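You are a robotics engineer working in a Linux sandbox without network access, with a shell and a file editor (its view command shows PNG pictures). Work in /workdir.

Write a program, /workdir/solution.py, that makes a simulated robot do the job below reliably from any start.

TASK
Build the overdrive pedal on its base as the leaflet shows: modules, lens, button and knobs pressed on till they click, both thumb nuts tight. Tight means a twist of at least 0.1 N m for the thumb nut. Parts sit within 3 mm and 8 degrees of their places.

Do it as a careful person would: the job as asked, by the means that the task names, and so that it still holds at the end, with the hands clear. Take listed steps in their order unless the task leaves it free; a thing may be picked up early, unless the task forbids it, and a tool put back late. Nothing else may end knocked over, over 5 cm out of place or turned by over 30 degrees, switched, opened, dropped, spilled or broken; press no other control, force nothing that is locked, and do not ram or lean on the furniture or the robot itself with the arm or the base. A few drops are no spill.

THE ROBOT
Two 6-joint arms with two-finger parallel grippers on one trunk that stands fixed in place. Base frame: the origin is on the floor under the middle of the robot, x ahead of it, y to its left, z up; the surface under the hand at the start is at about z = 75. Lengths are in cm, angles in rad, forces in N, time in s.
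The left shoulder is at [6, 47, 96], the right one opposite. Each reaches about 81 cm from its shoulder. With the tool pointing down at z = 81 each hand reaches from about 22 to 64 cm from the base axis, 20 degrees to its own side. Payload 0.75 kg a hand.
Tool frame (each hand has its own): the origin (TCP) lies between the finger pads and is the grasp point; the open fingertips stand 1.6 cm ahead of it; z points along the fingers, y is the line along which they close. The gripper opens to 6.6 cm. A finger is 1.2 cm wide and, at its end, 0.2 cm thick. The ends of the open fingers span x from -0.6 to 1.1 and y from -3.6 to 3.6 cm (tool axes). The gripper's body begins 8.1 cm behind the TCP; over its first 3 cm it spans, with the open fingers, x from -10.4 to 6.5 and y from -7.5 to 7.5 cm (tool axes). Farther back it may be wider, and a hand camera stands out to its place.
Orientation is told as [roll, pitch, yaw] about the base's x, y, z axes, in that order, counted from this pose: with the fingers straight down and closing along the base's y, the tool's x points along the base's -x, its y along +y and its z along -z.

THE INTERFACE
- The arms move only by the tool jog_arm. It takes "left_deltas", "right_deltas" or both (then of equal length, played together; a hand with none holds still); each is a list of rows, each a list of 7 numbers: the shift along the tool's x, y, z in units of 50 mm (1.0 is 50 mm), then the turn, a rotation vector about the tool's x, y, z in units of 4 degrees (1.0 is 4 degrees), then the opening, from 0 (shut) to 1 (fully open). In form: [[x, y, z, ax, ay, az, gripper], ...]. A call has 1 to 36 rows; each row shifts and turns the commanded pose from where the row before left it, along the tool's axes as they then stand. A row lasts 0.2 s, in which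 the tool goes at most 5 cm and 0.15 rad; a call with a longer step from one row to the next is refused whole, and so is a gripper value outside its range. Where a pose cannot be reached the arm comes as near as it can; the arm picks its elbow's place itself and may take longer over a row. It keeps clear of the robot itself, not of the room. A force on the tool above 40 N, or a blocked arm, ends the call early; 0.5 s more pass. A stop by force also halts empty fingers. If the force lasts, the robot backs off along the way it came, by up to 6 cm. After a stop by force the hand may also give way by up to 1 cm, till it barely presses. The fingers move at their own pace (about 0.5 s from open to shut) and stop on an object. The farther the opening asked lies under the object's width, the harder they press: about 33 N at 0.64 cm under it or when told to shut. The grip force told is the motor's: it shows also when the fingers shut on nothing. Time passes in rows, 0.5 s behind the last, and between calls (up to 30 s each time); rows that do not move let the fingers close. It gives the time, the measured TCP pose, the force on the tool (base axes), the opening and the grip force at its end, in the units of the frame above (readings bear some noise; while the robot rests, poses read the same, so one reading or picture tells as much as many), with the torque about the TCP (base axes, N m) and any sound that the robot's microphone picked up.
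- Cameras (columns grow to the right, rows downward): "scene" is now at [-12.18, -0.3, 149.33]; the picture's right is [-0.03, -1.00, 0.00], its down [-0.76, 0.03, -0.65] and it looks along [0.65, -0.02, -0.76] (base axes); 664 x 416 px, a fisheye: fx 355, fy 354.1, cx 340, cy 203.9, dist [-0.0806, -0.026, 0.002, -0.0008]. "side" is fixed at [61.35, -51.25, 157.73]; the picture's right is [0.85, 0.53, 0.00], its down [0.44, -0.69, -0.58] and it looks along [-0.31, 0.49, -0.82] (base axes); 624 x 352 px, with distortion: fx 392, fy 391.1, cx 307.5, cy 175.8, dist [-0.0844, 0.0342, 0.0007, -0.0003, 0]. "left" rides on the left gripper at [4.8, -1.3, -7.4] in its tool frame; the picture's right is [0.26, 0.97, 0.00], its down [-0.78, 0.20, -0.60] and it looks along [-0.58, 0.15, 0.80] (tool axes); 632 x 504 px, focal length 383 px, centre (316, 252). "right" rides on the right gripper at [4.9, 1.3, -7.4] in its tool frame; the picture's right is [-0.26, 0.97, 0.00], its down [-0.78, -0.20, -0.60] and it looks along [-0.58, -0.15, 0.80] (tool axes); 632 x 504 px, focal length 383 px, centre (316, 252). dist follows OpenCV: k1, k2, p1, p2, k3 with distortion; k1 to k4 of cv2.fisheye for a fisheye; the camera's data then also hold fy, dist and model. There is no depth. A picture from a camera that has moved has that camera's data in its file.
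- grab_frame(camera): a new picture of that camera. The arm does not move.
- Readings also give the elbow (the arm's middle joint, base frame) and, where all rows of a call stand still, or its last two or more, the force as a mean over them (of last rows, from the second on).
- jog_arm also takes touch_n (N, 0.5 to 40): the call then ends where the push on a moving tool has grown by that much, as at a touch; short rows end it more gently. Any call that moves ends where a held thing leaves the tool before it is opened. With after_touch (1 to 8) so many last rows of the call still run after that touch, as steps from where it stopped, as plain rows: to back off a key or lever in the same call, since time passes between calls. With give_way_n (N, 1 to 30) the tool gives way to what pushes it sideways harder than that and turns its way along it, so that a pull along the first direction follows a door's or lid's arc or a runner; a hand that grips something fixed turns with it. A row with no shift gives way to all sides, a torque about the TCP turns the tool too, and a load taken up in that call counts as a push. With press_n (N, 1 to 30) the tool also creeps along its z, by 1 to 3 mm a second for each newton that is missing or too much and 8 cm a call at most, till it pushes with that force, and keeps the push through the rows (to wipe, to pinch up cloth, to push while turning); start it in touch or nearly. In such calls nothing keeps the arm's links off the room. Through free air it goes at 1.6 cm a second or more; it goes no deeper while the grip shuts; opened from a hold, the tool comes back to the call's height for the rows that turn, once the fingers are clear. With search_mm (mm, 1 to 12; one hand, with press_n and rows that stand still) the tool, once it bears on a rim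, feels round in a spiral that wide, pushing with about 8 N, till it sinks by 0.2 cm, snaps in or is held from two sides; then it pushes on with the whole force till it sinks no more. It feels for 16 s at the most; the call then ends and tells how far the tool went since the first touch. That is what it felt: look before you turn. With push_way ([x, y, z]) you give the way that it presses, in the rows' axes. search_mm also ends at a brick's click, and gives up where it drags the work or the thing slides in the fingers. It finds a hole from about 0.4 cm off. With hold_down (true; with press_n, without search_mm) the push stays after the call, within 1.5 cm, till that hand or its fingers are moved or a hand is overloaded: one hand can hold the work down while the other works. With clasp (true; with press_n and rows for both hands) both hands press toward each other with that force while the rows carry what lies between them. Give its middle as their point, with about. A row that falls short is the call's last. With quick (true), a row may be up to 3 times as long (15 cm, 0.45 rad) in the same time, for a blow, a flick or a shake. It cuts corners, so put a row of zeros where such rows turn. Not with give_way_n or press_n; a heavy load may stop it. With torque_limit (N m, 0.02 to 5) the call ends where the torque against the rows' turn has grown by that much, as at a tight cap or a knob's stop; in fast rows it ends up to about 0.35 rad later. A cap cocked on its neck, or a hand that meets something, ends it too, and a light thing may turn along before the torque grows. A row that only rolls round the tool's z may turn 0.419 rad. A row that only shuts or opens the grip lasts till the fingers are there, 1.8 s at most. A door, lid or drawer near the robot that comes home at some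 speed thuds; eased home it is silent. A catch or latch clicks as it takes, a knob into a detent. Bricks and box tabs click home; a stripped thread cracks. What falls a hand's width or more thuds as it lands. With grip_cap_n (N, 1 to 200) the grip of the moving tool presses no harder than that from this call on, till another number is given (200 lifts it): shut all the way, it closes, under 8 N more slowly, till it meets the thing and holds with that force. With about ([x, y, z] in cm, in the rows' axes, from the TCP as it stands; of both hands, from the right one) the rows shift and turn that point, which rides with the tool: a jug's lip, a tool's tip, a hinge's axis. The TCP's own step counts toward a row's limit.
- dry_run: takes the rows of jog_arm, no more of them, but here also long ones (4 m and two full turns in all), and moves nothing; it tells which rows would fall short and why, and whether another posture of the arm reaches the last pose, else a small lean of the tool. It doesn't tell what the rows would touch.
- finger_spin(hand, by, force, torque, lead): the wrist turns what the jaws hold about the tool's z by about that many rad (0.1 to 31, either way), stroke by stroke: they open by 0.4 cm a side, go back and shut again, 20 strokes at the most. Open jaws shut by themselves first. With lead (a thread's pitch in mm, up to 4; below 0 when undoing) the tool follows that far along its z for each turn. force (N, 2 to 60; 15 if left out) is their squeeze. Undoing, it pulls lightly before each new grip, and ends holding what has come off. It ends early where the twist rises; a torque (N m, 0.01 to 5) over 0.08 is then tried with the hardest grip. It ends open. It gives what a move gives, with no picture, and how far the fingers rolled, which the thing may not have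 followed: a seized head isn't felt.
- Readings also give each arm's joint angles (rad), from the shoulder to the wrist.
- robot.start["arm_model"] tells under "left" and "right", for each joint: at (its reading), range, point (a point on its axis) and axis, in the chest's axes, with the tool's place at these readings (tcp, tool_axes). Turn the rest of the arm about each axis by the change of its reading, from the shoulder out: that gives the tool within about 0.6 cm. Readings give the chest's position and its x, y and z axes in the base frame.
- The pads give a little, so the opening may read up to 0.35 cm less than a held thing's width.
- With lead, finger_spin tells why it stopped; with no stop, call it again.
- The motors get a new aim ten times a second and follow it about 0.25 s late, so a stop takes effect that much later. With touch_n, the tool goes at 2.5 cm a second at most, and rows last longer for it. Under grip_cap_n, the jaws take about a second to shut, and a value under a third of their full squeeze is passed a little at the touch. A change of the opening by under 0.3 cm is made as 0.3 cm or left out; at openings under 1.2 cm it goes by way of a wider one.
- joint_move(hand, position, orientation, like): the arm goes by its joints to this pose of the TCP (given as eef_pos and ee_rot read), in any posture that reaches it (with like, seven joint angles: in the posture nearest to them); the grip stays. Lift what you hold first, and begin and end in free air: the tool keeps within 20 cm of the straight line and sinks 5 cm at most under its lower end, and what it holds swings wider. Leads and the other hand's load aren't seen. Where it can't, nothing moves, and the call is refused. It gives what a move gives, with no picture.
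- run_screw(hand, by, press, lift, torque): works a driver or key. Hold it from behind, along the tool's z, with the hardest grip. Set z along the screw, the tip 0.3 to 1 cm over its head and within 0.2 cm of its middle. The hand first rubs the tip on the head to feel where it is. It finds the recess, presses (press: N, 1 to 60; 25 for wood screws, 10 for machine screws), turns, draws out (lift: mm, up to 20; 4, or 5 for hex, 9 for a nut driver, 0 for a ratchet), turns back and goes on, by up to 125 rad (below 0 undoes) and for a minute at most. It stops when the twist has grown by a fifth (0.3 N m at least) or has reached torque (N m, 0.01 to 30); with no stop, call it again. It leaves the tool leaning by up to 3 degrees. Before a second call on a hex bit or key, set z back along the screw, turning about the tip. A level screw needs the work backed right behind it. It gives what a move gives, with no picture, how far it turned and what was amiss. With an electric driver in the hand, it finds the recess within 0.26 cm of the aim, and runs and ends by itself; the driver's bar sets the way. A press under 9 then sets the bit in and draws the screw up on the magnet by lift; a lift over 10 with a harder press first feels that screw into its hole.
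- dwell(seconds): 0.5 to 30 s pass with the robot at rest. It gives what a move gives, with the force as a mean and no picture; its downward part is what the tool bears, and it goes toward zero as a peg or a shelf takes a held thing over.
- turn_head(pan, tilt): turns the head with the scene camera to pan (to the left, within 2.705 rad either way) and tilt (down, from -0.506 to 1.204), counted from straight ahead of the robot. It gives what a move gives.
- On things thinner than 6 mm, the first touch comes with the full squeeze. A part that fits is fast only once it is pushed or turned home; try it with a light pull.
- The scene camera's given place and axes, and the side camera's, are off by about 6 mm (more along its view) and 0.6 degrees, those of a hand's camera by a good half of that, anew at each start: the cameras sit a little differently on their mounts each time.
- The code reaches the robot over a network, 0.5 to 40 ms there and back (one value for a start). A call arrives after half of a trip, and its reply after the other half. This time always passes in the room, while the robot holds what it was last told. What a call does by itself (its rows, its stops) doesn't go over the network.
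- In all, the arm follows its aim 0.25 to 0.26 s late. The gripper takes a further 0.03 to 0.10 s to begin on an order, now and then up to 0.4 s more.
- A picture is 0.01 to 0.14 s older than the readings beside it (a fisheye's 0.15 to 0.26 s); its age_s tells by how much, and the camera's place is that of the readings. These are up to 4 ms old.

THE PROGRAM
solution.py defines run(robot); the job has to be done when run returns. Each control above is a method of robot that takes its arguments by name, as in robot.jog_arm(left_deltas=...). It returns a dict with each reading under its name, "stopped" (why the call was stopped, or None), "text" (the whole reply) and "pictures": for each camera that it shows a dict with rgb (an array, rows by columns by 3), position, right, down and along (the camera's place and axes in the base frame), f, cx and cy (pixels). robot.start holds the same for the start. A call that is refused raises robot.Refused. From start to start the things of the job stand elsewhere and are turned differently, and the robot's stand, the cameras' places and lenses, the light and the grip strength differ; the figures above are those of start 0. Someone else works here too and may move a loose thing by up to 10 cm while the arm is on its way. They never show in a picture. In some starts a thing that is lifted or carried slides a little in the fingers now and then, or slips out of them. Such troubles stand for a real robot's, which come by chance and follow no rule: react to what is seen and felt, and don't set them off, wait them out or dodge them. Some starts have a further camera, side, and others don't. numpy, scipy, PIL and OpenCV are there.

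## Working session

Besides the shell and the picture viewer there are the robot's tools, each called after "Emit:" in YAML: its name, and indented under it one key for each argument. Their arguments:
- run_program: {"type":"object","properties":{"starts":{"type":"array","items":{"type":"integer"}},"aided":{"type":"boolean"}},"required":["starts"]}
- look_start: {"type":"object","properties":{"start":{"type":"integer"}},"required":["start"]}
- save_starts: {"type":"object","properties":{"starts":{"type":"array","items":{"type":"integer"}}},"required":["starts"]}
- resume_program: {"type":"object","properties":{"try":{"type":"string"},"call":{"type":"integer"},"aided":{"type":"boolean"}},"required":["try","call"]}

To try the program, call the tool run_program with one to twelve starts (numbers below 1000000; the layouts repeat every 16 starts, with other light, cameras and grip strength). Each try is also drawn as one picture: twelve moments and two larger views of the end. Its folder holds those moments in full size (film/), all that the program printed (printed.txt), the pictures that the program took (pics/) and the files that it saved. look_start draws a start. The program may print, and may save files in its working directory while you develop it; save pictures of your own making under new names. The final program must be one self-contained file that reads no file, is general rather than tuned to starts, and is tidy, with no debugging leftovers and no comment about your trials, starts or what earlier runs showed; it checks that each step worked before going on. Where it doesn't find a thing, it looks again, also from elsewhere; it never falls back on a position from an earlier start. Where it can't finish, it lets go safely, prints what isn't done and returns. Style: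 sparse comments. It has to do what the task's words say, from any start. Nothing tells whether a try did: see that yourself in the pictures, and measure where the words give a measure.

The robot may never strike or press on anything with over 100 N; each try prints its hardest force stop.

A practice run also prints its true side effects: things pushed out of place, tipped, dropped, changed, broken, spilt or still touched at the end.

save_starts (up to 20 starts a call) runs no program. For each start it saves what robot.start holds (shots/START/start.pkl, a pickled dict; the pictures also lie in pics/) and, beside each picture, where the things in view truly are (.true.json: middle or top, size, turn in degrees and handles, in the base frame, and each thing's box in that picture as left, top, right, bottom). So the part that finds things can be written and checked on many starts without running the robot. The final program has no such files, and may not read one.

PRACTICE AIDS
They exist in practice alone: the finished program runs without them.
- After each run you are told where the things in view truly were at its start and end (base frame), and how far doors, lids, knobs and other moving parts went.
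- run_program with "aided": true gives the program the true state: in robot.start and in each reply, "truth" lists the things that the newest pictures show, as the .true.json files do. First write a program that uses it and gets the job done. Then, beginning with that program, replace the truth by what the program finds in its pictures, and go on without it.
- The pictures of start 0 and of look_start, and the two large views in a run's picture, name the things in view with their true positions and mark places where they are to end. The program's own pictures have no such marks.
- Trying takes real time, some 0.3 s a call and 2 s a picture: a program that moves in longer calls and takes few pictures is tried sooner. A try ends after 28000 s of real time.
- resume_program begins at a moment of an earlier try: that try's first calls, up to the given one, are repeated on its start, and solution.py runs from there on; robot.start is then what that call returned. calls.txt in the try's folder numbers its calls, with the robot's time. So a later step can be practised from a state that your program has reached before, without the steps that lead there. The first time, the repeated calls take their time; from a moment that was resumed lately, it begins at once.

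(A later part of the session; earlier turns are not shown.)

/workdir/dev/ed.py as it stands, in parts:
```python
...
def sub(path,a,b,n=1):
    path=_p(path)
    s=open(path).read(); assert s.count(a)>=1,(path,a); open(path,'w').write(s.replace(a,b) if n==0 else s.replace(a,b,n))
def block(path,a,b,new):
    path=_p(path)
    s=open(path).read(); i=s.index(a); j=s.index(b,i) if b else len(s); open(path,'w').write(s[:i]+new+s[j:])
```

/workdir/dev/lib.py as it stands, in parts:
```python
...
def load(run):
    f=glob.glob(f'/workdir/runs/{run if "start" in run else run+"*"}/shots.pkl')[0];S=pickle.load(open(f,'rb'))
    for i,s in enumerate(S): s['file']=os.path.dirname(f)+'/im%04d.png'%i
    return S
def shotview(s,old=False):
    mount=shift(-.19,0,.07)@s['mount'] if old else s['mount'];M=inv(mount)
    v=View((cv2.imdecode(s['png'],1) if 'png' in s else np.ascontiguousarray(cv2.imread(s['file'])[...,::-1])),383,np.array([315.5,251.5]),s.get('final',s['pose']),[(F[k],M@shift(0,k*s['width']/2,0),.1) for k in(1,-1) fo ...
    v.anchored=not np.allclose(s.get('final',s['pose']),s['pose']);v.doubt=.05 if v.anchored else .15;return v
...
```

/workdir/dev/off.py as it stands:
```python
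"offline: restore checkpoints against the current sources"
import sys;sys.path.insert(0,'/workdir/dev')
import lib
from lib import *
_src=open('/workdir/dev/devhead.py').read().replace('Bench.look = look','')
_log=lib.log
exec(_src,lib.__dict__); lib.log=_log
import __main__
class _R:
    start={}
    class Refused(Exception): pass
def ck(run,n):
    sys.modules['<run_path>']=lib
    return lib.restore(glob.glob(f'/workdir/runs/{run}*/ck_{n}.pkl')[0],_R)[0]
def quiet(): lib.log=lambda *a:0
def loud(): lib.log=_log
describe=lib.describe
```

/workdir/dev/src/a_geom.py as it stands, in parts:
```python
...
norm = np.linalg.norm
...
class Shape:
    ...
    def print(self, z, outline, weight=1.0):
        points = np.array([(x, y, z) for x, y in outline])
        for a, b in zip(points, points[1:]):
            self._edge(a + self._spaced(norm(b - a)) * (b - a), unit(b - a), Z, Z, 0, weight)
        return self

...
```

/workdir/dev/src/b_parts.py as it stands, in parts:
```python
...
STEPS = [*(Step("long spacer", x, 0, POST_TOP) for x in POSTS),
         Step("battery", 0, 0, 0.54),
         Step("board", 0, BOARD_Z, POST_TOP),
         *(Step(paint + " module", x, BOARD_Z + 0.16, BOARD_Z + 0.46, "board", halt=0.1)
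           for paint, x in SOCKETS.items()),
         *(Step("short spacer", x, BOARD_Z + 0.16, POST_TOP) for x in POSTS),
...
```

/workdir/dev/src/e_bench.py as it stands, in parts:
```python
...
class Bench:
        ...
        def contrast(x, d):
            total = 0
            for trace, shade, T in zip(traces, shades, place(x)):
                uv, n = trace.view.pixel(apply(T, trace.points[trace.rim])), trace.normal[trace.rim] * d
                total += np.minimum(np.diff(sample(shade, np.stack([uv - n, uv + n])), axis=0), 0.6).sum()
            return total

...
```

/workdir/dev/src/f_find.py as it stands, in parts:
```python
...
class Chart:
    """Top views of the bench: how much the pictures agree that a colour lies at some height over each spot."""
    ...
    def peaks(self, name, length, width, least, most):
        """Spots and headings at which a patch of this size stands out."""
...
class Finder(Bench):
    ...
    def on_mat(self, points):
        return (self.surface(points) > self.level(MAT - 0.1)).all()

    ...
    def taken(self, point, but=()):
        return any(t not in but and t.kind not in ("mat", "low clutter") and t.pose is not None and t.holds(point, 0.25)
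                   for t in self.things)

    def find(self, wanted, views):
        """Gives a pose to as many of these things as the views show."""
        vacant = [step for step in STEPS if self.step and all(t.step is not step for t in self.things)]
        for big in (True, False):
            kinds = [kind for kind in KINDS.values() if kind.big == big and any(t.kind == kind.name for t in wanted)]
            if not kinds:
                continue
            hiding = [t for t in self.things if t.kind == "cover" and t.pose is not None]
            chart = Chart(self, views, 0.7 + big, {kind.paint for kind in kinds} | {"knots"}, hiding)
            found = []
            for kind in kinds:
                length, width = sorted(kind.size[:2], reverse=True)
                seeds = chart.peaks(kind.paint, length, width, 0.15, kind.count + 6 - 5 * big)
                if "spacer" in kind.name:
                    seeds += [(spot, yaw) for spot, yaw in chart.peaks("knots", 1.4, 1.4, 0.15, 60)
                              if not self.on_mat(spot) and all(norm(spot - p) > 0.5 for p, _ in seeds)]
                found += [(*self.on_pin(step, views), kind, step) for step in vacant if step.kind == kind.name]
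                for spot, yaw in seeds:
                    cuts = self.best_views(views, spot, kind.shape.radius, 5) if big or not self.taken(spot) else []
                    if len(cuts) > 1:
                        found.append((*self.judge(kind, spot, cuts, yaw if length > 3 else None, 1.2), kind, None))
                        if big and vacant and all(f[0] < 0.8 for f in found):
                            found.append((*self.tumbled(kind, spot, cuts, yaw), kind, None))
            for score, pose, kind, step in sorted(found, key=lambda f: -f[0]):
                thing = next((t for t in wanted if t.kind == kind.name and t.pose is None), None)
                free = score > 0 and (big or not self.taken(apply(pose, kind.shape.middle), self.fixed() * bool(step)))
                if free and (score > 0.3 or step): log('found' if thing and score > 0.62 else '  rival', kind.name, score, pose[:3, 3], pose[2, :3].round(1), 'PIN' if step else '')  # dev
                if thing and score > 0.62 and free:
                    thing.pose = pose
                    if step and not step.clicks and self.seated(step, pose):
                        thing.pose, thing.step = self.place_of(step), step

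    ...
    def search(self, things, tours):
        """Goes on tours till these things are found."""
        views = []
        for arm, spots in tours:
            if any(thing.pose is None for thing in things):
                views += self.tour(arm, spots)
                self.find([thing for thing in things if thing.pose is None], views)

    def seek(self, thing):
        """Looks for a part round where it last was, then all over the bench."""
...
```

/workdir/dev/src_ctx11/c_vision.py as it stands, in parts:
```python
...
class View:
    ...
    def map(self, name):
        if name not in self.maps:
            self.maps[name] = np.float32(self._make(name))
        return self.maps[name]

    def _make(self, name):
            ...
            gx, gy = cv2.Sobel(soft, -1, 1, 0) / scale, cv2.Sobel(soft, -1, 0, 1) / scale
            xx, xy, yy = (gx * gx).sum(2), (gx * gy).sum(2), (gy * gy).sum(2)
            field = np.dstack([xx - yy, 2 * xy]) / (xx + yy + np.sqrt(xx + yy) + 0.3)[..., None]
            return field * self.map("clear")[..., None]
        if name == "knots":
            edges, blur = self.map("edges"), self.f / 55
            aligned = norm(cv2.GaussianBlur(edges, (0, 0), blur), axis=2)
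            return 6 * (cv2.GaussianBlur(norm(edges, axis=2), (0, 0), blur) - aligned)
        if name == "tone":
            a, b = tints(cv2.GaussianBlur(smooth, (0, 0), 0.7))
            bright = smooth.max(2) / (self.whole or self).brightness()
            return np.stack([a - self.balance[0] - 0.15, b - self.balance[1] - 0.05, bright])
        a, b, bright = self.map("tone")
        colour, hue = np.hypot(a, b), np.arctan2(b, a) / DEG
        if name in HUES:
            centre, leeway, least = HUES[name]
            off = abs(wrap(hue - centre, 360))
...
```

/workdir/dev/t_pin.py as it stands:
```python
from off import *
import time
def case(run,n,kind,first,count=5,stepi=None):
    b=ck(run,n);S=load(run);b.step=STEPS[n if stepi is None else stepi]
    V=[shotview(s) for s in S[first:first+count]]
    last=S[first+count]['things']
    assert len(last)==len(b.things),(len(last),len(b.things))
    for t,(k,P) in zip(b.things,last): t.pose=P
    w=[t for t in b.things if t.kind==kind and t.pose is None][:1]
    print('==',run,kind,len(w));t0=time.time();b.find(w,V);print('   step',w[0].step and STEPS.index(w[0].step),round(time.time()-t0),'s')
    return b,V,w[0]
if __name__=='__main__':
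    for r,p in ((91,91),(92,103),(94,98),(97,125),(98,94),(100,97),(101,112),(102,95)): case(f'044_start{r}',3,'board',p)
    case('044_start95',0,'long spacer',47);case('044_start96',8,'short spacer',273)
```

```bash
cd /workdir; cat dev/src/b_parts.py | sed -n 60,188p; cat dev/t_find.py | head -40; cat dev/lib.py | head -60
```

```text
    for x, r in [(x, 0.325) for x in POSTS] + [(x, 0.405) for x in POTS] + [(SWITCH, 0.68)]:
        s.hole(x, 0, COVER_TOP, r)
    return s.painted("white").lathe(LAMP, 0, [(0.25, COVER_TOP), (0.25, 4.47), (0.15, 4.57)], weight=2)


def spacer_shape(paint, h):
    s = Shape(paint).lathe(0, 0, [(0.605, -h / 2), (0.605, h / 2)], 0.03)
    return s.hole(0, 0, h / 2, 0.28).hole(0, 0, -h / 2, 0.28, -1)


def battery_shape():
    s = Shape("navy").box((-2.4, 2.1), (-1.3, 1.3), (-0.85, 0.85), 0.12).painted("metal")
    s.print(0.85, [(-0.14, 0.58), (0.12, 0.58), (0.4, -0.28), (0.69, 0.58), (0.95, 0.58), (0.53, -0.6),
                   (0.27, -0.6), (-0.14, 0.58)], 2)
    s.print(0.85, [(-1.45, -0.42), (-1.07, -0.62), (-0.75, -0.45), (-0.63, 0), (-0.73, 0.45), (-1.08, 0.61),
                   (-1.42, 0.48), (-1.52, 0.2), (-1.42, -0.1)], 2)
    for ys in both(0.3, 0.95):
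        s.box((2.1, 2.4), ys, (-0.32, 0.32), 0.2, 0.3)
    return s


def finger_shape(side):
    """The tapering end of a finger; its origin is on the tool's z, moved out by half the opening."""
    s = Shape("black", 0.15).block([(x, side * y, z) for xs, ys, z in
                                    [((-0.14, 0.86), (0, 0.16), 1.62), ((-1.38, 1.6), (0.324, 1.727), -2.03)]
                                    for x in xs for y in ys])
    s.rows = [row for row in s.rows if len(row) and row[:, 2].max() > -1.9]
    return s


def palm_shape(side):
    cube = np.array(list(itertools.product((-1, 1), repeat=3)))
    s = Shape("black", 0.7).box((-3.4, 2.8), (-7.5, 7.5), (-10.7, -8.1)).box((-3.6, 3.2), (-3.2, 3.2), (-21, -10.7))
    s.block(apply(shift(-8.75, 0, -11.5) @ turn(Y * 25 * DEG), cube * (2.2, 2.3, 1.3)))
    s.box((-7, -3.4), (-2, 2), (-14, -11))
    return s.block(apply(shift(5.3, -1.3 * side, -8.05) @ turn(-Y * 36 * DEG), cube * (1.0, 1.15, 0.95)))


PLATE, NEST, BASE = plate_shape(), with_nest(Shape("wood", 0.25)), with_nest(plate_shape())
RAILS = Shape("wood").box((-7.4, -6.6), (-2.8, 2.8), (-1, 0), 0.03).box((6.6, 7.4), (-2.8, 2.8), (-1, 0), 0.03)
FINGERS = {side: finger_shape(side) for side in (1, -1)}
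KNUCKLES = {side: Shape("black", 0.5).block([(x, side * y, z) for xs, ys, z in [
    ((-1.38, 1.6), (0.32, 1.73), -2.03), ((-2.3, 2.86), (0.55, 3.0), -4.53), ((-2.9, 3.1), (0.62, 3.0), -5.93),
    ((-3.2, 2.1), (0.8, 3.0), -8.1)] for x in xs for y in ys]) for side in (1, -1)}
PALMS = {side: palm_shape(side) for side in (1, -1)}
TRUNK = Shape("black", 500).box((-40, 12), (-60, 60), (-40, -12.6))     # from between the shoulders
PEG = Shape("wood").lathe(0, 0, [(0.25, -0.3), (0.25, 0.3)], 0.03)
SHAPES = {
    "board": board_shape(),
    "cover": cover_shape(),
    "battery": battery_shape(),
    "long spacer": spacer_shape("black", 1.9),
    "short spacer": spacer_shape("white", 1.58),
    "nut": Shape("brass").lathe(0, 0, [(0.62, -0.65), (0.62, -0.25)], weight=0.5)
    .lathe(0, 0, [(0.845, -0.25), (0.845, 0.65)], 0.03).hole(0, 0, 0.65, 0.28).hole(0, 0, -0.65, 0.28, -1),
    "lens": Shape("green").lathe(0, 0, [(0.6, -0.54), (0.6, 0.26), (0.4, 0.53)]).hole(0, 0, -0.54, 0.24, -1),
    "button": Shape("chrome").lathe(0, 0, [(1.15, -0.6), (1.15, 0.45), (1.02, 0.6)]).hole(0, 0, -0.6, 0.45, -1),
    "knob": Shape("cream").lathe(0, 0, [(1.11, -0.9), (1.11, -0.66)], 0.05)
    .lathe(0, 0, [(0.845, -0.66), (0.845, 0.75), (0.735, 0.88)]).hole(0, 0, -0.9, 0.3, -1),
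    **{paint + " module": Shape(paint).box((-0.6, 0.6), (-1, 1), (-0.7, 0.7), 0.08) for paint in SOCKETS},
}


class Kind:
    """A sort of part: the turns that leave it the same, the ways it can lie, and where the fingers may take it."""

    def __init__(self, name, count, grips, rims=(0.22, 0.22), spins=1, flips=False):
        self.name, self.count, self.shape, self.round = name, count, SHAPES[name].pack(), spins > 2
        self.grips, self.flips = grips, flips
        self.rims = rims        # how far the fingertips stay above its underside, on the bench and on the pedal
        self.paint, self.size = PAINTS[self.shape.paints[0]], self.shape.high.max(0) - self.shape.low.min(0)
        self.big, self.foot = self.size[0] > 10, self.shape.low[:, 2].min()
        self.same = [turn(Z * 2 * np.pi * i / spins) @ turn(X * np.pi * flip)
                     for flip in range(1 + flips) for i in range(spins)]
        self.rests, corners = [], np.vstack(self.shape.corners)
        for R in [np.eye(4)] + [turn(v * np.pi / 2) for v in (Y, X, 2 * X, -X, -Y) if not self.big]:
            R = max((turn(np.cross(Z, R[:3, 2]) * a * DEG) @ R for a in range(-12, 13, 2)),
                    key=lambda R: apply(R, corners)[:, 2].min())
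            if all(norm(R[2, :3] - (other @ S)[2, :3]) > 0.1 for other, _ in self.rests for S in self.same):
                period = 2 * np.pi / sum((R @ S @ inv(R))[2, 2] > 0.99 for S in self.same)
                self.rests.append((shift(0, 0, -apply(R, corners)[:, 2].min()) @ R, period))
        self.oriented = Kind(name, count, grips, rims, spins) if flips else self


def grips(width, z=0.0, x=0.0, ways=1, frame=np.eye(4), cost=0.0):
    """Frames whose origin the fingers aim at and whose y they close along, with the part's width there."""
    return [(shift(x, 0, z) @ frame @ turn(Z * 2 * np.pi * i / ways), width, cost) for i in range(ways)]


ACROSS, ON_END = turn(Z * np.pi / 2), turn(X * np.pi / 2)
KINDS = {kind.name: kind for kind in [
    Kind("cover", 1, sum((grips(5.8, 2.6, x, 2, cost=abs(x) / 2) for x in (0, -2, 2)), [])),
    Kind("board", 1, grips(0.6, 2.0, POTS[2], 24), rims=(1.15, 1.15)),
    Kind("battery", 1, sum((grips(2.6, 0.2, x - 0.15, 2, cost=2 * abs(x)) for x in (0, -1.2, 1.2)), [])
         + grips(1.7, 0, -0.15, 2, ON_END, 2), rims=(0.22, 0.5)),
    Kind("knob", 3, grips(1.68, 0.1), rims=(0.47, 0.42), spins=24),
    Kind("button", 1, grips(2.3), spins=24),
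    Kind("nut", 2, grips(1.67, 0.2), rims=(0.22, 0.3), spins=24),
    Kind("lens", 1, grips(1.2), spins=24),
    *(Kind(paint + " module", 1, grips(2.0) + grips(1.2, frame=ACROSS, cost=1) + grips(1.4, frame=ON_END, cost=1),
           rims=(0.22, 0.5), spins=2, flips=True) for paint in SOCKETS),
    Kind("long spacer", 2, grips(1.2) + grips(1.9, frame=ON_END, cost=3), spins=24, flips=True),
    Kind("short spacer", 2, grips(1.2) + grips(1.58, frame=ON_END, cost=3), spins=24, flips=True)]}
for shape in (PLATE, NEST, BASE, RAILS, PEG, TRUNK, *FINGERS.values(), *KNUCKLES.values(), *PALMS.values()):
    shape.pack()


class Step:
    """A part's place: x along the pedal, the height of its underside, and the top of what it fits on."""

    def __init__(self, kind, x, z, top, carrier="base", over=None, halt=0.0):
        self.kind, self.x, self.z, self.carrier, self.halt = kind, x, z, carrier, halt
        self.entry, self.way = top - z, (over or top) - z
        self.rise = self.way + 1.2
        self.clicks = carrier != "base"
        self.rest = max(0.25, (self.entry - 0.7) * self.clicks)     # the last of the way, left to weight or pressing


STEPS = [*(Step("long spacer", x, 0, POST_TOP) for x in POSTS),
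         Step("battery", 0, 0, 0.54),
         Step("board", 0, BOARD_Z, POST_TOP),
         *(Step(paint + " module", x, BOARD_Z + 0.16, BOARD_Z + 0.46, "board", halt=0.1)
           for paint, x in SOCKETS.items()),
         *(Step("short spacer", x, BOARD_Z + 0.16, POST_TOP) for x in POSTS),
         Step("cover", 0, 0, 1.6, over=BOARD_Z + 3.78),
         *(Step("nut", x, COVER_TOP, POST_TOP, halt=0.5) for x in POSTS),
         Step("button", SWITCH, BOARD_Z + 3.0, BOARD_Z + 3.78, "board", halt=0.1),
         Step("lens", LAMP, COVER_TOP, 4.57, "cover", halt=0.1),
         *(Step("knob", x, COVER_TOP + 0.14, BOARD_Z + 3.37, "board", halt=0.15) for x in POTS)]
import sys,time;sys.path.insert(0,'/workdir/dev')
from lib import *
import lib
lib.VERBOSE='-v' in sys.argv
for run in [a for a in sys.argv[1:] if a[0]!='-']:
    b,V,truth=survey(run);t0=time.time();b.find_mat(V)
    W=[Thing(k.name,None) for k in KINDS.values() for _ in range(k.count)];b.things+=W
    b.find(W,V);print('time',round(time.time()-t0));out=[]
    for t in W:
        if t.pose is None: out.append('MISSING '+t.kind);continue
        c=[(norm(T[:3,3]-t.pose[:3,3]),T) for n,T in truth if n.split()[-1]==t.kind.split()[-1]]
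        d,T=min(c,key=lambda a:a[0]);ang=min(norm(untwist(inv(t.pose@S)@T)[3:]) for S in KINDS[t.kind].same)
        if KINDS[t.kind].round: ang=np.arccos(min(1,abs(t.pose[:3,2]@T[:3,2]) if 'spacer' in t.kind else t.pose[:3,2]@T[:3,2]))
        out.append(f'{t.kind[:7]} {d*10:.0f}mm {ang/DEG:.0f}d'+('  <<<' if d>.35 or ang>.15 else ''))
    print(run,' | '.join(out))
import os
os.environ["OMP_NUM_THREADS"]=os.environ["OPENBLAS_NUM_THREADS"]="1"
import glob,pickle,os
_d=os.path.dirname(__file__)
for _f in sorted(glob.glob(_d+'/src/*.py')): exec(compile(open(_f).read(),_f,'exec'))
np.set_printoptions(precision=3,suppress=True,linewidth=220)
def rpy_(r): return turn(Z*r[2])@turn(Y*r[1])@turn(X*r[0])@np.diag([-1.,1,-1,1])
def toolpose(r,h): return shift(*r[h+'_eef_pos'])@rpy_(r[h+'_ee_rot'])
def campose(p): return axes_pose(p['position'],[p['right'],p['down'],p['along']])
def draw(view,items,s=2,box=None,rot=True):
    "items: (shape,T cam frame)"
    im=cv2.resize(view.rgb[...,::-1],None,fx=s,fy=s,interpolation=cv2.INTER_CUBIC)
    for sh,T in items:
        t=Trace(view,sh,T,[(a,b,0) for a,b in items if b is not T]).search(3)
        if not len(t.uv): continue
        tr=t.pull(T,1.5)[2]
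        for u,w in zip((t.uv+.5)*s-.5,tr): cv2.circle(im,tuple(int(v*16) for v in u),10 if s<3 else 16,(0,255,0) if w>0.35 else (255,0,255),-1,cv2.LINE_AA,4)
    if box is not None:
        b=[int(v*s) for v in box];pad=cv2.copyMakeBorder(im,1000,1000,1000,1000,0);im=pad[b[1]+1000:b[1]+1000+int((box[3]-box[1])*s),b[0]+1000:b[0]+1000+int((box[2]-box[0])*s)]
    return cv2.rotate(im,cv2.ROTATE_180) if rot else im
def mont(ims,cols,out='/tmp/a.png'):
    h=max(i.shape[0] for i in ims);w=max(i.shape[1] for i in ims)
    ims=[cv2.copyMakeBorder(i,0,h-i.shape[0],0,w-i.shape[1],0) for i in ims]
    while len(ims)%cols: ims.append(ims[0]*0)
    cv2.imwrite(out,np.vstack([np.hstack(ims[r:r+cols]) for r in range(0,len(ims),cols)]))
def label(im,t): im=np.ascontiguousarray(im);cv2.putText(im,str(t),(3,14),0,0.5,(0,255,255),1);return im
def mkview(pic,r,h):
    M=inv(campose(pic))@toolpose(r,h);w=r[h+'_grip_width']
    return View(pic['rgb'],383,np.array([315.5,251.5]),campose(pic),[(F[s],M@shift(0,s*w/2,0),.35) for s in(1,-1) for F in(FINGERS,KNUCKLES)],(lambda t:np.array([-.1,-.16]) if t is None else t)(mat_tint(pic['rgb'])))
def fill(view,shape,T,lab,val=None):
    for c,p in sorted(zip(shape.corners,shape.paints),key=lambda a:-norm(apply(T,a[0].mean(0)))-100*(np.ptp(a[0][:,0])>15)):
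        q=apply(T,c);q=q[q[:,2]>1]
        if len(q)>2: cv2.fillConvexPoly(lab,cv2.convexHull(np.clip(view.pixel(q),-3000,3000).astype(np.int32)),p if val is None else val)
def truthpose(t):
    n=t['name'].split()[-1];n={'spacer':t['name']}.get(n,n);T=shift(*t['centre'])@turn(Z*t['yaw']*DEG)@turn(Y*t['tilt']*DEG)
    if n in('board','cover'): T[2,3]=t['foot_top_z'][0]
    return n,T
def log(*a): print(*[round(float(x),2) if isinstance(x,(float,np.floating)) else x for x in a])
class Fake:
    "kinematic stand-in for offline checks"
    class Refused(Exception): pass
    def __init__(s,start): s.start=start
def load(run):
    f=glob.glob(f'/workdir/runs/{run if "start" in run else run+"*"}/shots.pkl')[0];S=pickle.load(open(f,'rb'))
    for i,s in enumerate(S): s['file']=os.path.dirname(f)+'/im%04d.png'%i
    return S
def shotview(s,old=False):
    mount=shift(-.19,0,.07)@s['mount'] if old else s['mount'];M=inv(mount)
    v=View((cv2.imdecode(s['png'],1) if 'png' in s else np.ascontiguousarray(cv2.imread(s['file'])[...,::-1])),383,np.array([315.5,251.5]),s.get('final',s['pose']),[(F[k],M@shift(0,k*s['width']/2,0),.1) for k in(1,-1) for F in(FINGERS,KNUCKLES)],s['balance'])
    v.anchored=not np.allclose(s.get('final',s['pose']),s['pose']);v.doubt=.05 if v.anchored else .15;return v
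def survey(run):
    S=load(run);cal=pickle.load(open(glob.glob(f'/workdir/runs/{run}/cal.pkl')[0],'rb'))
    from types import SimpleNamespace as NS
    st=pickle.load(open('/workdir/shots/%d/start.pkl'%(int(run.split('start')[1])%16),'rb'));st.update(cal['start'])
    b=Planner(Fake(st));b.base=Thing('base',cal['base'],BASE);b.things=[b.base];V=[];truth={}
    for i,s in enumerate(S):
        k=s['arm']=='right'
        for t in s['truth'] or []: truth[(t['name'],)+tuple(np.round(t['centre'][:2]))]=t
        if not np.allclose(s['mount'],cal['mounts'][k]): continue
        v=shotview(s,old=int(run[:3])<=12);v.i=i
```

```bash
cd /workdir; cat dev/src/e_bench.py
```

```text
# ---------------------------------------------------------------- the bench: what stands where, and moving among it

# views of the pedal for the calibration: the hand's yaw and pitch, its distance, and the aim along the pedal
STATIONS = [(0, 10, 31, 0), (45, 20, 24, 0), (90, 5, 22, 2), (130, 0, 26, 0), (60, 40, 17, -3), (20, 30, 19, 3),
            (0, 0, 16, 5), (-45, 0, 24, 2), (-90, 0, 20, 3), (75, 15, 15, 5), (30, -15, 27, 0)]


class Thing:
    def __init__(self, kind, pose, shape=None):
        self.kind, self.pose, self.shape = kind, pose, (shape or SHAPES[kind]).pack()
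        self.sort, self.step = KINDS.get(kind), None

    @property
    def centre(self):
        return apply(self.pose, self.shape.middle)

    @property
    def corners(self):
        return apply(self.pose, np.vstack(self.shape.corners))

    def holds(self, point, margin):
        return self.shape.distance(apply(inv(self.pose), point[None]), 1) < margin


def apart(a, A, b, B, limit):
    """The distance between two posed shapes, if under limit."""
    a.pack(), b.pack()
    if norm(apply(A, a.middle) - apply(B, b.middle)) > a.radius + b.radius + max(limit, 0):
        return limit
    T = inv(B) @ A
    return a.distance(apply(inv(T), b.points), b.distance(apply(T, a.points), limit))


class Bench:
    def __init__(self, robot):
        self.robot = robot
        self.arms = [Arm(robot, "left"), Arm(robot, "right")]
        self.base, self.calibration, self.things = None, None, []
        self.mat, self.wall, self.step = None, np.inf, None
        self.trying, self.failed = None, []     # the hand pose being worked toward, and those that led to trouble

    def other(self, arm):
        return self.arms[arm is self.arms[0]]

    def nearest(self, thing):
        return min(self.arms, key=lambda arm: norm(arm.shoulder - thing.centre))

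    def level(self, height):
        return (self.base.pose[2, 3] if self.base else 77) + height

    def place_of(self, step):
        return self.base.pose @ shift(step.x, 0, step.z - KINDS[step.kind].foot)

    def room(self, arm, T, width, load=(), skip=(), limit=1.5, enough=-0.2):
        """The least gap between the loaded hand at T and what is on the bench, or the first one under enough."""
        pieces = arm.pieces(T, width) + [(shape, T @ hold) for shape, hold in load]
        other = self.other(arm)
        things = [(t.shape, t.pose) for t in self.things if t.pose is not None and t not in skip
                  and t not in (arm.held, other.held) and norm(t.centre - T[:3, 3]) < t.shape.radius + 26]
        floor = self.level(TABLE if self.mat else MAT)
        for shape, pose in pieces:
            corners = apply(pose, np.vstack(shape.corners))
            limit = min(limit, corners[:, 2].min() - floor, self.wall - corners[:, 0].max())
            for obstacle, place in things:
                limit = apart(shape, pose, obstacle, place, limit)
            if limit < enough:
                return limit
        return limit

    def between(self, arm, T, width, load=()):
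        """What is left of the gap that an arm at T should keep from the other arm."""
        other = self.other(arm)
        there = other.tool()
        if norm(there[:3, 3] - T[:3, 3]) > 50:
            return 2
        theirs, bones, mine = other.pieces(there, other.width), other.bones(other.q), arm.bones(arm.rough_joints(T))
        if other.held:
            theirs.append((other.held.shape, there @ other.hold))
        gaps = [norm(mine[:, None] - bones, axis=2).min() - 12, theirs[0][0].distance(apply(inv(there), mine), 10) - 8]
        for shape, pose in arm.pieces(T, width) + [(shape, T @ hold) for shape, hold in load]:
            gaps.append(shape.distance(apply(inv(pose), bones), 10) - 8)
            gaps += [apart(shape, pose, b, B, 5) - 3 for b, B in theirs]
        return min(gaps)

    def raised(self, arm, T, height):
        """The pose lifted to a height, and drawn in toward the shoulder as far as the reach asks."""
        T = shift(0, 0, max(0, height - T[2, 3])) @ T
        inward = unit((arm.shoulder - T[:3, 3]) * (1, 1, 0))
        for _ in range(20):
            if arm.stretch(T) > 59.2:
                T = shift(*inward * 0.5) @ T
        return T

    def way_out(self, arm, T, width, load):
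        """Poses that lead straight back from T till the hand and its load are clear of the things behind the mat."""
        axis = (T @ arm.hold)[:3, 0] * (1, 1, 0) if arm.held and arm.held.sort.big else X
        back = 0.3 * Z - (axis * np.sign(axis[0]) if abs(axis[0]) > 0.5 else X)
        others, way = [t for t in self.things if "clutter" not in t.kind], [T]
        while len(way) < 12 and self.room(arm, way[-1], width, load, others) < (1 if len(way) > 1 else 0):
            way.append(shift(*2 * back) @ way[-1])
        return way

    def route(self, arm, T, width, margin=1.0):
        """Joint angles that lead to T with room all the way, or None."""
        load = [(arm.held.shape, arm.hold)] if arm.held else []
        least = min(self.between(arm, arm.tool(), width, load) - 0.3, 0)
        if self.between(arm, T, width, load) < 0:
            return None
        zones = [t for t in self.things if "clutter" in t.kind]
        out, into = (self.way_out(arm, P, width, load) for P in (arm.tool(), T))
        ends = [(way[0][:3, 3], self.room(arm, way[0], width, load, zones if way[1:] else (), enough=-9) - 0.1)
                for way in (out, into)]

        def needed(P):
            reach = [(room, norm(P[:3, 3] - end)) for end, room in ends]
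            return min(margin, *(min(room + 0.7 * d, max(room, -0.1) + 0.12 * d) for room, d in reach))

        def free(path, skip=()):
            for a, b in zip(path, path[1:]):
                n = int(norm((b - a) * (55, 50, 35, 20, 20, 12)) / 1.5) + 1
                for t in np.random.default_rng(0).permutation(n):
                    P = arm.tool(a + (b - a) * (t + 0.5) / n)
                    need = needed(P)
                    if self.room(arm, P, width, load, skip, 1.0, need) < need:
                        return False
                    if self.between(arm, P, width, load) < least:
                        return False
            return True

        def detours():
            yield []
            here, there = out[-1], into[-1]
            low = max(min(here[2, 3], there[2, 3]), self.level(3))
            for back, rise in itertools.product((0, 7, 14), (1.5, 4, 7, 10, 14, 19)):
                first, last = (self.raised(arm, P, low + rise) for P in (here, there))
                aside = [shift(-back, arm.side * back / 2, 0) @ P for P in (first, last) if back]
                start, end = (nudge(P, gap(P, top) * min(2 / rise, 0.5)) for P, top in ((here, first), (there, last)))
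                yield [arm.joints(P) for P in (start, first, *aside, last, end)]

        head, tail = [arm.q] + [arm.joints(P) for P in out[1:]], [arm.joints(P) for P in into[::-1]]
        if free(head, zones) and free(tail, zones):
            return next((head[1:] + way + tail for way in detours() if free(head[-1:] + way + tail[:1])), None)
        return None

    def travel(self, arm, T, opening=None):
        opening = arm.opening if opening is None else opening
        width = arm.width if arm.held else max(opening, arm.width)
        path = self.route(arm, T, width)
        if path is None and self.park(self.other(arm)):
            path = self.route(arm, T, width)
        path = path or self.route(arm, T, width, 0.4) or self.route(arm, T, width, 0.1)
        if path is None:
            raise Trouble(f"no free way for the {arm.name} arm")
        arm.opening = opening
        if norm(arm.tool()[:3, 3] - T[:3, 3]) > 6:
            arm.trim, arm.anchored = np.eye(4), False
            path[-1] = arm.joints(T)
        if arm.follow(path, 2.5 if arm.held else 3.5):
            raise Trouble(f"the {arm.name} arm was stopped on its way")

    def park(self, arm):
        """Takes an arm out of the other's way; tells whether it moved."""
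        T = shift(31, arm.side * 40, self.level(20)) @ hand_pose(-arm.side * 0.3)
        if norm(arm.tool()[:3, 3] - T[:3, 3]) < 3:
            return False
        path = self.route(arm, T, arm.width) or self.route(arm, T, arm.width, 0.3)
        if path:
            arm.follow(path)
        return bool(path)

    def viewpoint(self, arm, target, distance, orientation, ray=17 * DEG):
        """The tool's pose that puts the target in the clear part of the picture."""
        eye = arm.mount[:3, 3]
        spot = eye + distance * unit(np.array([-np.tan(ray), -eye[1] / distance, 1]))
        return shift(*target) @ orientation @ shift(*-spot)

    def look(self, arm, picture=None):
        picture = picture or self.robot.grab_frame(camera=arm.name)["pictures"][arm.name]
        tool, other = arm.tool(), self.other(arm)
        back = inv(tool @ arm.mount)
        screens = [(shape, back @ T, 0.1 if self.calibration else 0.5) for shape, T in arm.pieces(tool, arm.width)[1:]]
        screens += [(shape, back @ T, 0.25) for shape, T in other.pieces(other.tool(), other.width)]
        centre = np.array([picture["cx"], picture["cy"]]) - 0.5
        return View(picture["rgb"], picture["f"], centre, tool @ arm.mount, screens, arm.balance)

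    # -- calibration

    def find_base(self):
        """Looks over the bench till one of the hands sees the base plate."""
        spots = [(x, y, yaw) for yaw in (0, 0.7) for x, y in ((33, 8), (33, 22), (42, 10), (26, 5))]
        for (x, y, yaw), arm in itertools.product(spots, self.arms):
            self.park(self.other(arm))
            self.travel(arm, shift(x, arm.side * y, self.level(24)) @ hand_pose(-arm.side * yaw), 6.6)
            view = self.look(arm)
            tint = mat_tint(view.rgb)
            view.balance = view.balance if tint is None else tint
            guesses = []
            for centre, area in view.blobs("blue", 40):
                p = view.on_plane(centre, self.level(-0.7))
                if 0.3 < area / (2 * view.f / norm(p - view.pose[:3, 3])) ** 2 < 2:
                    guesses += [view.scan(BASE, shift(*p) @ turn(Z * a) @ shift(-SWITCH, 0, 0), 8)
                                for a in np.arange(0, 360, 5) * DEG]
            if guesses:
                T = max(guesses, key=lambda guess: guess[0])[1]
                sigma = [1.5] * 3 + [0.06] * 3
                fit = Fit([(view, BASE)], lambda d: [inv(view.pose) @ nudge(T, d)], sigma, (10, 6, 4, 3))
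                if fit.support[0] > 0.6 and fit.seen[0] > 100:
                    self.base = Thing("base", T, BASE)
                    self.things.append(self.base)
                    self.wall = T[0, 3] + 13
                    return arm
        raise Trouble("the base plate was not found")

    def fit_mount(self, arm, shots):
        """How well the fingers' edges fit in (view, opening) pairs, and where the camera then sits on the gripper."""
        bare = [(View(v.rgb, v.f, v.centre, None, [], arm.balance), w) for v, w in shots]
        terms = [(view, FINGERS[s]) for view, _ in bare for s in (1, -1)]
        sigma = np.array([0.25, 0.25, 0.5, 0.007, 0.007, 0.007])

        def place(x):
            back = inv(arm.mount @ twist(x))
            return [back @ shift(0, s * w / 2, 0) for _, w in bare for s in (1, -1)]

        traces = [Trace(view, shape, T) for (view, shape), T in zip(terms, place(np.zeros(6)))]
        shades = [np.log(trace.view.map("smooth").mean(2) + 10) for trace in traces]

        def contrast(x, d):
            total = 0
            for trace, shade, T in zip(traces, shades, place(x)):
                uv, n = trace.view.pixel(apply(T, trace.points[trace.rim])), trace.normal[trace.rim] * d
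                total += np.minimum(np.diff(sample(shade, np.stack([uv - n, uv + n])), axis=0), 0.6).sum()
            return total

        def attempt(x):
            for d in (14, 8, 4, 2):
                best = contrast(x, d)
                for _, step in itertools.product(range(4), np.vstack([np.eye(6)[:3], -np.eye(6)[:3]]) * d * 0.012):
                    while (score := contrast(x + step, d)) > best:
                        x, best = x + step, score
            return Fit(terms, place, sigma, (5, 3, 3), x)

        starts = itertools.product((0, -1.8, 1.8), (0, -1.8, 1.8), (0, -1.4, 1.4, -2.8, 2.8), [0], [0], [0])
        fit = max((attempt(sigma * x) for x in starts), key=lambda fit: np.mean(fit.support))
        log('mount', arm.name, fit.x, np.round(fit.support, 2), arm.balance)
        return np.mean(fit.support), arm.mount @ twist(fit.x)

    def see_fingers(self, arm):
        """Sets the camera's white balance and its mount; over a poor background it looks again elsewhere."""
        best = 0.55, None
        for x, y in ((31, 20), (27, 26), (34, 30)):
            shots = []
            for opening in (2.4, 4.2, 6.6):
                self.travel(arm, shift(x + opening / 2, arm.side * y, self.level(17)) @ hand_pose(0, -0.2), opening)
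                arm.grip(opening)
                shots.append((self.look(arm), arm.width))
            tints_seen = [t for t in (mat_tint(view.rgb) for view, _ in shots) if t is not None]
            arm.balance = np.median(tints_seen, axis=0) if tints_seen else arm.balance
            best = max(best, self.fit_mount(arm, shots), key=lambda fit: fit[0])
            if best[0] > 0.72:
                break
        if best[1] is None:
            raise Trouble(f"the {arm.name} fingers were not made out")
        arm.mount = best[1]

    def in_way(self, view, but):
        """The parts that may hide others in a view."""
        back = inv(view.pose)
        return [(t.shape, back @ t.pose, 0.05) for t in self.things if t not in but and t.sort and t.pose is not None]

    def leads(self, view, doubt):
        """The likeliest ways in which a view may be off, in units of the doubt, when that is large."""
        small, corners, leads = view.cut((0, 0), view.size, 2), BASE.points[::len(BASE.points) // 12], []
        pedal = inv(view.pose) @ self.base.pose
        for x in np.random.default_rng(0).normal(size=(30, 6)):
            for radius in (60, 6):
                _, score, _, spot = cv2.minMaxLoc(small.match(BASE, self.base.pose @ twist(doubt @ x), radius))
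                J = slope(lambda y: small.pixel(apply(pedal @ twist(doubt @ y), corners)).ravel(), x)[1] / 3
                miss = np.tile(np.subtract(spot, radius) / 3, len(corners))
                x = x + np.linalg.solve(J.T @ J + np.eye(6), J.T @ miss - x)
            leads.append((score - 0.003 * x @ x, x))
        return [x for _, x in sorted(leads, key=lambda lead: -lead[0])[:6]]

    def anchor(self, arm, view, learn=True):
        """Corrects a view's pose, and the arm's, by what is fixed to the pedal; the calibration learns from it."""
        fixed = self.fixed()
        doubt = np.linalg.cholesky(self.calibration.doubt(arm))
        pedal = inv(view.pose) @ self.base.pose
        blur = norm(doubt[:3], axis=1).max() * view.f / norm(pedal[:3, 3])
        inner = [inv(self.base.pose) @ t.pose for t in fixed]

        def attempt(x):
            return Fit([(view, t.shape) for t in fixed], lambda y: [pedal @ twist(doubt @ y) @ T for T in inner],
                       np.ones(6), (10, 6, 4, 3) if blur > 4 else (8, 4, 3), x, lambda v: self.in_way(v, fixed))

        fit, unsure = attempt(None), blur > 4 and len(fixed) == 1
        if unsure and fit.merit < 0.78 and sum(fit.seen) > 60:
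            fit = max([fit] + [attempt(x) for x in self.leads(view, doubt)], key=lambda fit: fit.merit)
            fit = max(fit, attempt(fit.x), key=lambda fit: fit.merit)
        self.last = fit  # dev
        if sum(fit.seen) < 60 or fit.merit < (0.62 if unsure else 0.5):
            return False
        seen = pedal @ twist(doubt @ fit.x)
        if learn:
            self.calibration.add(arm, seen, inv(doubt).T @ fit.info @ inv(doubt))
            move = self.calibration.pedal() @ inv(self.base.pose)
            for thing in self.things:
                thing.pose = None if thing.pose is None else move @ thing.pose
        view.pose, view.doubt = self.base.pose @ inv(seen), 0.05
        self.trim(arm, view.pose)
        return True

    def trim(self, arm, camera):
        arm.trim, arm.anchored = camera @ inv(arm.tool(errors=arm.errors) @ arm.mount), True
        arm.read(arm.reply)

    def fixed(self):
        """What is fitted to the pedal and serves as a landmark."""
        return [t for t in self.things if t is self.base or t.step and (t.sort.big or t.step.z >= COVER_TOP)]

    def calibrate(self):
        first = self.find_base()
        self.calibration, views = Calibration(self.arms, self.base.pose), []
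        for arm in (first, self.other(first)):
            self.park(self.other(arm))
            self.see_fingers(arm)
            taken = []
            for yaw, pitch, distance, along in STATIONS:
                target = self.base.pose[:3, 3] + Y * arm.side * along
                view = self.glance(arm, target, distance, hand_pose(-arm.side * yaw * DEG, pitch * DEG))
                taken += [(view, inv(self.base.pose) @ view.pose)] if view and view.anchored else []
            if len(taken) < 6:
                raise Trouble(f"the {arm.name} camera could not be calibrated")
            views += taken
        for view, pose in views:
            view.pose = self.base.pose @ pose
        return [view for view, _ in views]

    def glance(self, arm, target, distance, orientation, ray=25 * DEG):
        """A view of the target from about this way, or None."""
        outward = unit((target - arm.shoulder) * (1, 1, 0))
        for tilt, more in itertools.product(np.arange(0, 50, 5) * DEG, (0, 3)):
            T = self.viewpoint(arm, target, distance + more, turn(np.cross(outward, Z) * tilt) @ orientation, ray)
            if arm.reaches(T, 57.5) and self.room(arm, T, 6.6, limit=3) >= 2:
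                self.travel(arm, T, 6.6)
                view, arm.anchored = self.look(arm), False
                before = view.pose  # dev
                view.anchored = self.anchor(arm, view)
                view.maps.clear()
                log('glance', arm.name, view.anchored, round(tilt / DEG), np.round(self.last.support, 2), np.round(self.last.seen), untwist(inv(inv(before) @ self.base.pose) @ inv(view.pose) @ self.base.pose) * np.repeat((10, 1 / DEG), 3))
                return view
        return None
```

```bash
cd /workdir/dev; cat > /tmp/t1.py <<'E'
from t_pin import *
import lib
run='046_start118'
b=ck(run,15);S=load(run);b.step=STEPS[15]
print(len(S))
for first,count in ((340,5),(340,14)):
    V=[shotview(s) for s in S[first:first+count]]
    last=S[first+count]['things']
    for t,(k,P) in zip(b.things,last): t.pose=P
    tr=[t for s in S[first:first+count] for t in (s['truth'] or []) if 'knob' in t['name']]
    print({tuple(np.round(t['centre'],1)) for t in tr})
    t0=time.time()
    ch=Chart(b,V,0.7,{'cream','knots','mat','white'},[t for t in b.things if t.kind=='cover'])
    ch.votes['odd']=np.float32((ch.weight>0.05)*(ch.weight/(ch.weight+0.1)-ch.votes['mat']))
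    print(time.time()-t0)
    for nm,l,least,most in (('cream',2.2,.15,25),('white',2.2,.15,25),('knots',1.4,.15,60),('odd',2.2,.3,30)):
        P=ch.peaks(nm,l,l,least,most)
        print(nm,len(P),[ (tuple(np.round(p[:2],0).astype(int).tolist()),'T' if b.taken(p) else '') for p,_ in P][:30])
E
PYTHONPATH=.:$PYTHONPATH python /tmp/t1.py
```

```text
648
{(np.float64(41.0), np.float64(1.0), np.float64(76.8)), (np.float64(47.7), np.float64(-22.0), np.float64(76.8))}
0.18603277206420898
cream 25 [((47, 16), 'T'), ((60, 3), 'T'), ((48, -21), 'T'), ((60, 22), ''), ((44, -1), ''), ((60, -13), ''), ((56, 3), 'T'), ((60, 12), ''), ((41, 2), ''), ((60, -27), ''), ((60, -2), ''), ((44, 21), ''), ((38, 20), ''), ((38, 20), ''), ((38, 20), ''), ((38, 20), ''), ((57, 17), 'T'), ((38, 8), ''), ((38, 8), ''), ((38, 8), ''), ((38, 8), ''), ((38, 27), ''), ((38, 27), ''), ((38, 27), ''), ((38, 27), '')]
white 25 [((41, 1), ''), ((49, 4), 'T'), ((48, 17), 'T'), ((37, 27), ''), ((37, -10), ''), ((37, 6), ''), ((37, 20), ''), ((60, 8), ''), ((60, 15), ''), ((60, -10), ''), ((48, -23), ''), ((60, 0), ''), ((29, 22), ''), ((29, -11), ''), ((24, 22), ''), ((28, -14), ''), ((24, -4), ''), ((60, -14), ''), ((60, 19), ''), ((34, -22), ''), ((30, -17), ''), ((44, -1), ''), ((60, 22), ''), ((60, -28), ''), ((64, -10), '')]
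knots 60 [((48, 7), 'T'), ((48, 13), 'T'), ((48, 10), 'T'), ((54, 3), 'T'), ((54, 17), 'T'), ((48, 0), 'T'), ((44, -1), ''), ((41, 2), ''), ((59, 4), ''), ((59, 16), ''), ((44, 2), ''), ((45, 16), ''), ((47, 20), 'T'), ((62, -14), ''), ((47, 18), ''), ((45, 10), ''), ((49, 20), ''), ((47, -23), 'T'), ((48, -20), ''), ((44, 30), ''), ((44, 22), ''), ((50, 26), ''), ((45, 12), ''), ((44, 18), ''), ((65, -24), ''), ((39, -33), ''), ((44, 26), ''), ((64, -36), ''), ((65, 27), 'T'), ((39, -28), '')]
odd 30 [((41, 1), ''), ((45, -1), 'T'), ((49, 1), ''), ((56, 17), 'T'), ((37, 27), ''), ((56, 3), 'T'), ((45, 13), ''), ((45, 7), ''), ((37, 5), ''), ((37, -9), ''), ((37, 0), ''), ((49, 16), ''), ((49, 8), ''), ((48, -21), 'T'), ((37, 20), ''), ((60, 12), ''), ((60, 8), ''), ((44, 20), ''), ((60, 22), ''), ((24, 22), ''), ((29, 22), ''), ((29, -11), ''), ((60, -2), ''), ((60, 3), 'T'), ((28, -14), ''), ((24, -4), ''), ((60, -10), ''), ((34, -22), ''), ((30, -17), ''), ((58, -35), '')]
{(np.float64(41.0), np.float64(1.0), np.float64(76.8)), (np.float64(47.7), np.float64(-22.0), np.float64(76.8))}
0.5814106464385986
cream 25 [((59, 56), ''), ((60, 3), 'T'), ((47, 16), 'T'), ((48, -21), 'T'), ((44, -1), ''), ((60, -12), ''), ((60, 22), ''), ((60, 36), ''), ((60, 42), ''), ((44, 21), ''), ((48, 56), ''), ((60, 50), ''), ((55, 56), ''), ((60, 29), ''), ((60, 16), ''), ((60, 13), ''), ((44, 56), ''), ((41, 56), ''), ((57, 17), 'T'), ((41, 2), ''), ((60, -2), ''), ((60, -26), ''), ((65, 62), 'T'), ((65, -13), 'T'), ((38, 48), '')]
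white 25 [((41, 1), ''), ((49, 4), 'T'), ((47, 16), 'T'), ((37, -10), ''), ((37, 20), ''), ((37, 6), ''), ((37, 15), ''), ((60, 16), ''), ((37, 1), ''), ((37, 36), ''), ((60, 29), ''), ((60, 26), ''), ((37, 30), ''), ((60, 20), ''), ((60, 23), ''), ((60, 10), ''), ((60, 6), ''), ((37, 44), ''), ((60, -10), ''), ((29, 51), ''), ((61, 42), ''), ((60, -2), ''), ((60, -14), ''), ((61, 38), ''), ((30, 27), '')]
knots 60 [((48, 7), 'T'), ((45, 22), ''), ((54, 17), 'T'), ((48, 13), 'T'), ((54, 3), 'T'), ((51, 22), ''), ((48, 10), 'T'), ((48, 20), 'T'), ((44, -1), ''), ((48, 0), 'T'), ((59, 4), 'T'), ((41, 2), ''), ((49, 26), 'T'), ((59, 18), 'T'), ((49, 31), 'T'), ((45, 26), 'T'), ((44, 31), 'T'), ((38, 55), ''), ((44, 2), ''), ((61, -13), ''), ((53, 24), ''), ((59, 56), ''), ((45, 57), ''), ((47, -23), 'T'), ((44, 19), ''), ((48, -20), ''), ((45, 10), ''), ((45, 12), ''), ((65, -23), ''), ((39, -33), '')]
odd 30 [((41, 1), ''), ((56, 17), 'T'), ((49, 1), ''), ((51, 21), 'T'), ((45, -1), 'T'), ((45, 21), 'T'), ((56, 3), 'T'), ((45, 13), ''), ((45, 10), ''), ((45, 7), ''), ((37, 6), ''), ((37, -10), ''), ((60, 42), ''), ((60, 31), ''), ((37, 41), ''), ((60, 37), ''), ((37, 20), ''), ((37, 15), ''), ((37, 26), ''), ((37, 36), ''), ((50, 56), ''), ((37, 30), ''), ((48, -21), 'T'), ((60, 23), ''), ((37, 48), ''), ((41, 56), ''), ((44, 56), ''), ((60, 50), ''), ((60, 14), ''), ((60, 8), '')]
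```

```bash
cd /workdir/dev; cat > /tmp/e.py <<'E'
from ed import *
sub('f_find.py','''    def find(self, wanted, views):
        """Gives a pose to as many of these things as the views show."""
''','''    def seeds(self, chart, kind, wide):
        """Spots, with headings, at which a part may lie: by its colour, by its edges, and if wide by any contrast."""
        length, width = sorted(kind.size[:2], reverse=True)
        seeds, more = chart.peaks(kind.paint, length, width, 0.15, kind.count + 6 - 5 * kind.big), []
        if wide and not kind.big:
            more = chart.peaks("not mat", length, width, 0.3, 15) + chart.peaks("knots", 1.4, 1.4, 0.15, 40)
        elif "spacer" in kind.name:
            more = [seed for seed in chart.peaks("knots", 1.4, 1.4, 0.15, 60) if not self.on_mat(seed[0])]
        seeds = [(spot, yaw if length > 3 else None) for spot, yaw in seeds]
        for spot, _ in more:
            if all(norm(spot - other) > 0.5 for other, _ in seeds):
                seeds.append((spot, None))
        return seeds

    def find(self, wanted, views, wide=False):
        """Gives a pose to as many of these things as the views show."""
''')
sub('f_find.py','''{kind.paint for kind in kinds} | {"knots"}, hiding)''','''{kind.paint for kind in kinds} | {"knots", "not mat"}, hiding)''')
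block('f_find.py','''                length, width = sorted(kind.size[:2], reverse=True)
                seeds = chart.peaks(kind.paint''','''                found += [(*self.on_pin''','')
sub('f_find.py','for spot, yaw in seeds:\n                    cuts','for spot, yaw in self.seeds(chart, kind, wide):\n                    cuts')
sub('f_find.py','yaw if length > 3 else None, 1.2), kind, None))','yaw, 1.2), kind, None))')
sub('f_find.py','if thing and score > 0.62 and free:','if thing and score > (0.68 if wide else 0.62) and free:')
sub('f_find.py','''                self.find([thing for thing in things if thing.pose is None], views)
''','''                self.find([thing for thing in things if thing.pose is None], views)
                self.find([thing for thing in things if thing.pose is None and not thing.sort.big], views, wide=True)
''')
sub('c_vision.py','''        if name == "tone":''','''        if name == "not mat":
            return 1 - self.map("mat")
        if name == "tone":''')
E
cat ed.py; PYTHONPATH=.:$PYTHONPATH python /tmp/e.py; sed -n 150,205p src/f_find.py
```

```text
def _p(path): return path if '/' in path else '/workdir/dev/src/'+path+('' if path.endswith('.py') else '.py')
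def sub(path,a,b,n=1):
    path=_p(path)
    s=open(path).read(); assert s.count(a)>=1,(path,a); open(path,'w').write(s.replace(a,b) if n==0 else s.replace(a,b,n))
def block(path,a,b,new):
    path=_p(path)
    s=open(path).read(); i=s.index(a); j=s.index(b,i) if b else len(s); open(path,'w').write(s[:i]+new+s[j:])

    def on_pin(self, step, views, thing=None):
        """The best way in which a part could sit at its place, or on the way down to it: its score and pose."""
        kind, place, guesses = KINDS[step.kind], self.place_of(step), []
        centre = apply(place, kind.shape.middle) + Z * step.way / 2
        cuts = self.best_views(views, centre, kind.shape.radius + step.way / 2, 5, thing)
        if not cuts:
            return -1, None
        for up in np.arange(0, step.way + 0.2, 0.2):
            score, pose = slide(cuts[:4], kind.shape, shift(0, 0, up) @ place, 0.3, reluctance=0.1)
            guesses.append((score - 0.1 * np.clip(up - step.halt, 0, 0.5), pose))
        sigma = [0.15, 0.15, 0.2, 0.03, 0.03, 1e-4 if kind.round else 0.03]
        return self.refit(kind.shape, max(guesses, key=lambda guess: guess[0])[1], cuts, sigma, thing=thing)[::-1]

    def seated(self, step, pose):
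        place = self.place_of(step)
        halted = shift(0, 0, np.clip(pose[2, 3] - place[2, 3], 0, step.halt)) @ place
        points = SHAPES[step.kind].points
        return norm(apply(pose, points) - apply(halted, points), axis=1).max() < 0.33 + step.halt / 3

    def taken(self, point, but=()):
        return any(t not in but and t.kind not in ("mat", "low clutter") and t.pose is not None and t.holds(point, 0.25)
                   for t in self.things)

    def seeds(self, chart, kind, wide):
        """Spots, with headings, at which a part may lie: by its colour, by its edges, and if wide by any contrast."""
        length, width = sorted(kind.size[:2], reverse=True)
        seeds, more = chart.peaks(kind.paint, length, width, 0.15, kind.count + 6 - 5 * kind.big), []
        if wide and not kind.big:
            more = chart.peaks("not mat", length, width, 0.3, 15) + chart.peaks("knots", 1.4, 1.4, 0.15, 40)
        elif "spacer" in kind.name:
            more = [seed for seed in chart.peaks("knots", 1.4, 1.4, 0.15, 60) if not self.on_mat(seed[0])]
        seeds = [(spot, yaw if length > 3 else None) for spot, yaw in seeds]
        for spot, _ in more:
            if all(norm(spot - other) > 0.5 for other, _ in seeds):
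                seeds.append((spot, None))
        return seeds

    def find(self, wanted, views, wide=False):
        """Gives a pose to as many of these things as the views show."""
        vacant = [step for step in STEPS if self.step and all(t.step is not step for t in self.things)]
        for big in (True, False):
            kinds = [kind for kind in KINDS.values() if kind.big == big and any(t.kind == kind.name for t in wanted)]
            if not kinds:
                continue
            hiding = [t for t in self.things if t.kind == "cover" and t.pose is not None]
            chart = Chart(self, views, 0.7 + big, {kind.paint for kind in kinds} | {"knots", "not mat"}, hiding)
            found = []
            for kind in kinds:
                found += [(*self.on_pin(step, views), kind, step) for step in vacant if step.kind == kind.name]
                for spot, yaw in self.seeds(chart, kind, wide):
                    cuts = self.best_views(views, spot, kind.shape.radius, 5) if big or not self.taken(spot) else []
                    if len(cuts) > 1:
                        found.append((*self.judge(kind, spot, cuts, yaw, 1.2), kind, None))
                        if big and vacant and all(f[0] < 0.8 for f in found):
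                            found.append((*self.tumbled(kind, spot, cuts, yaw), kind, None))
```

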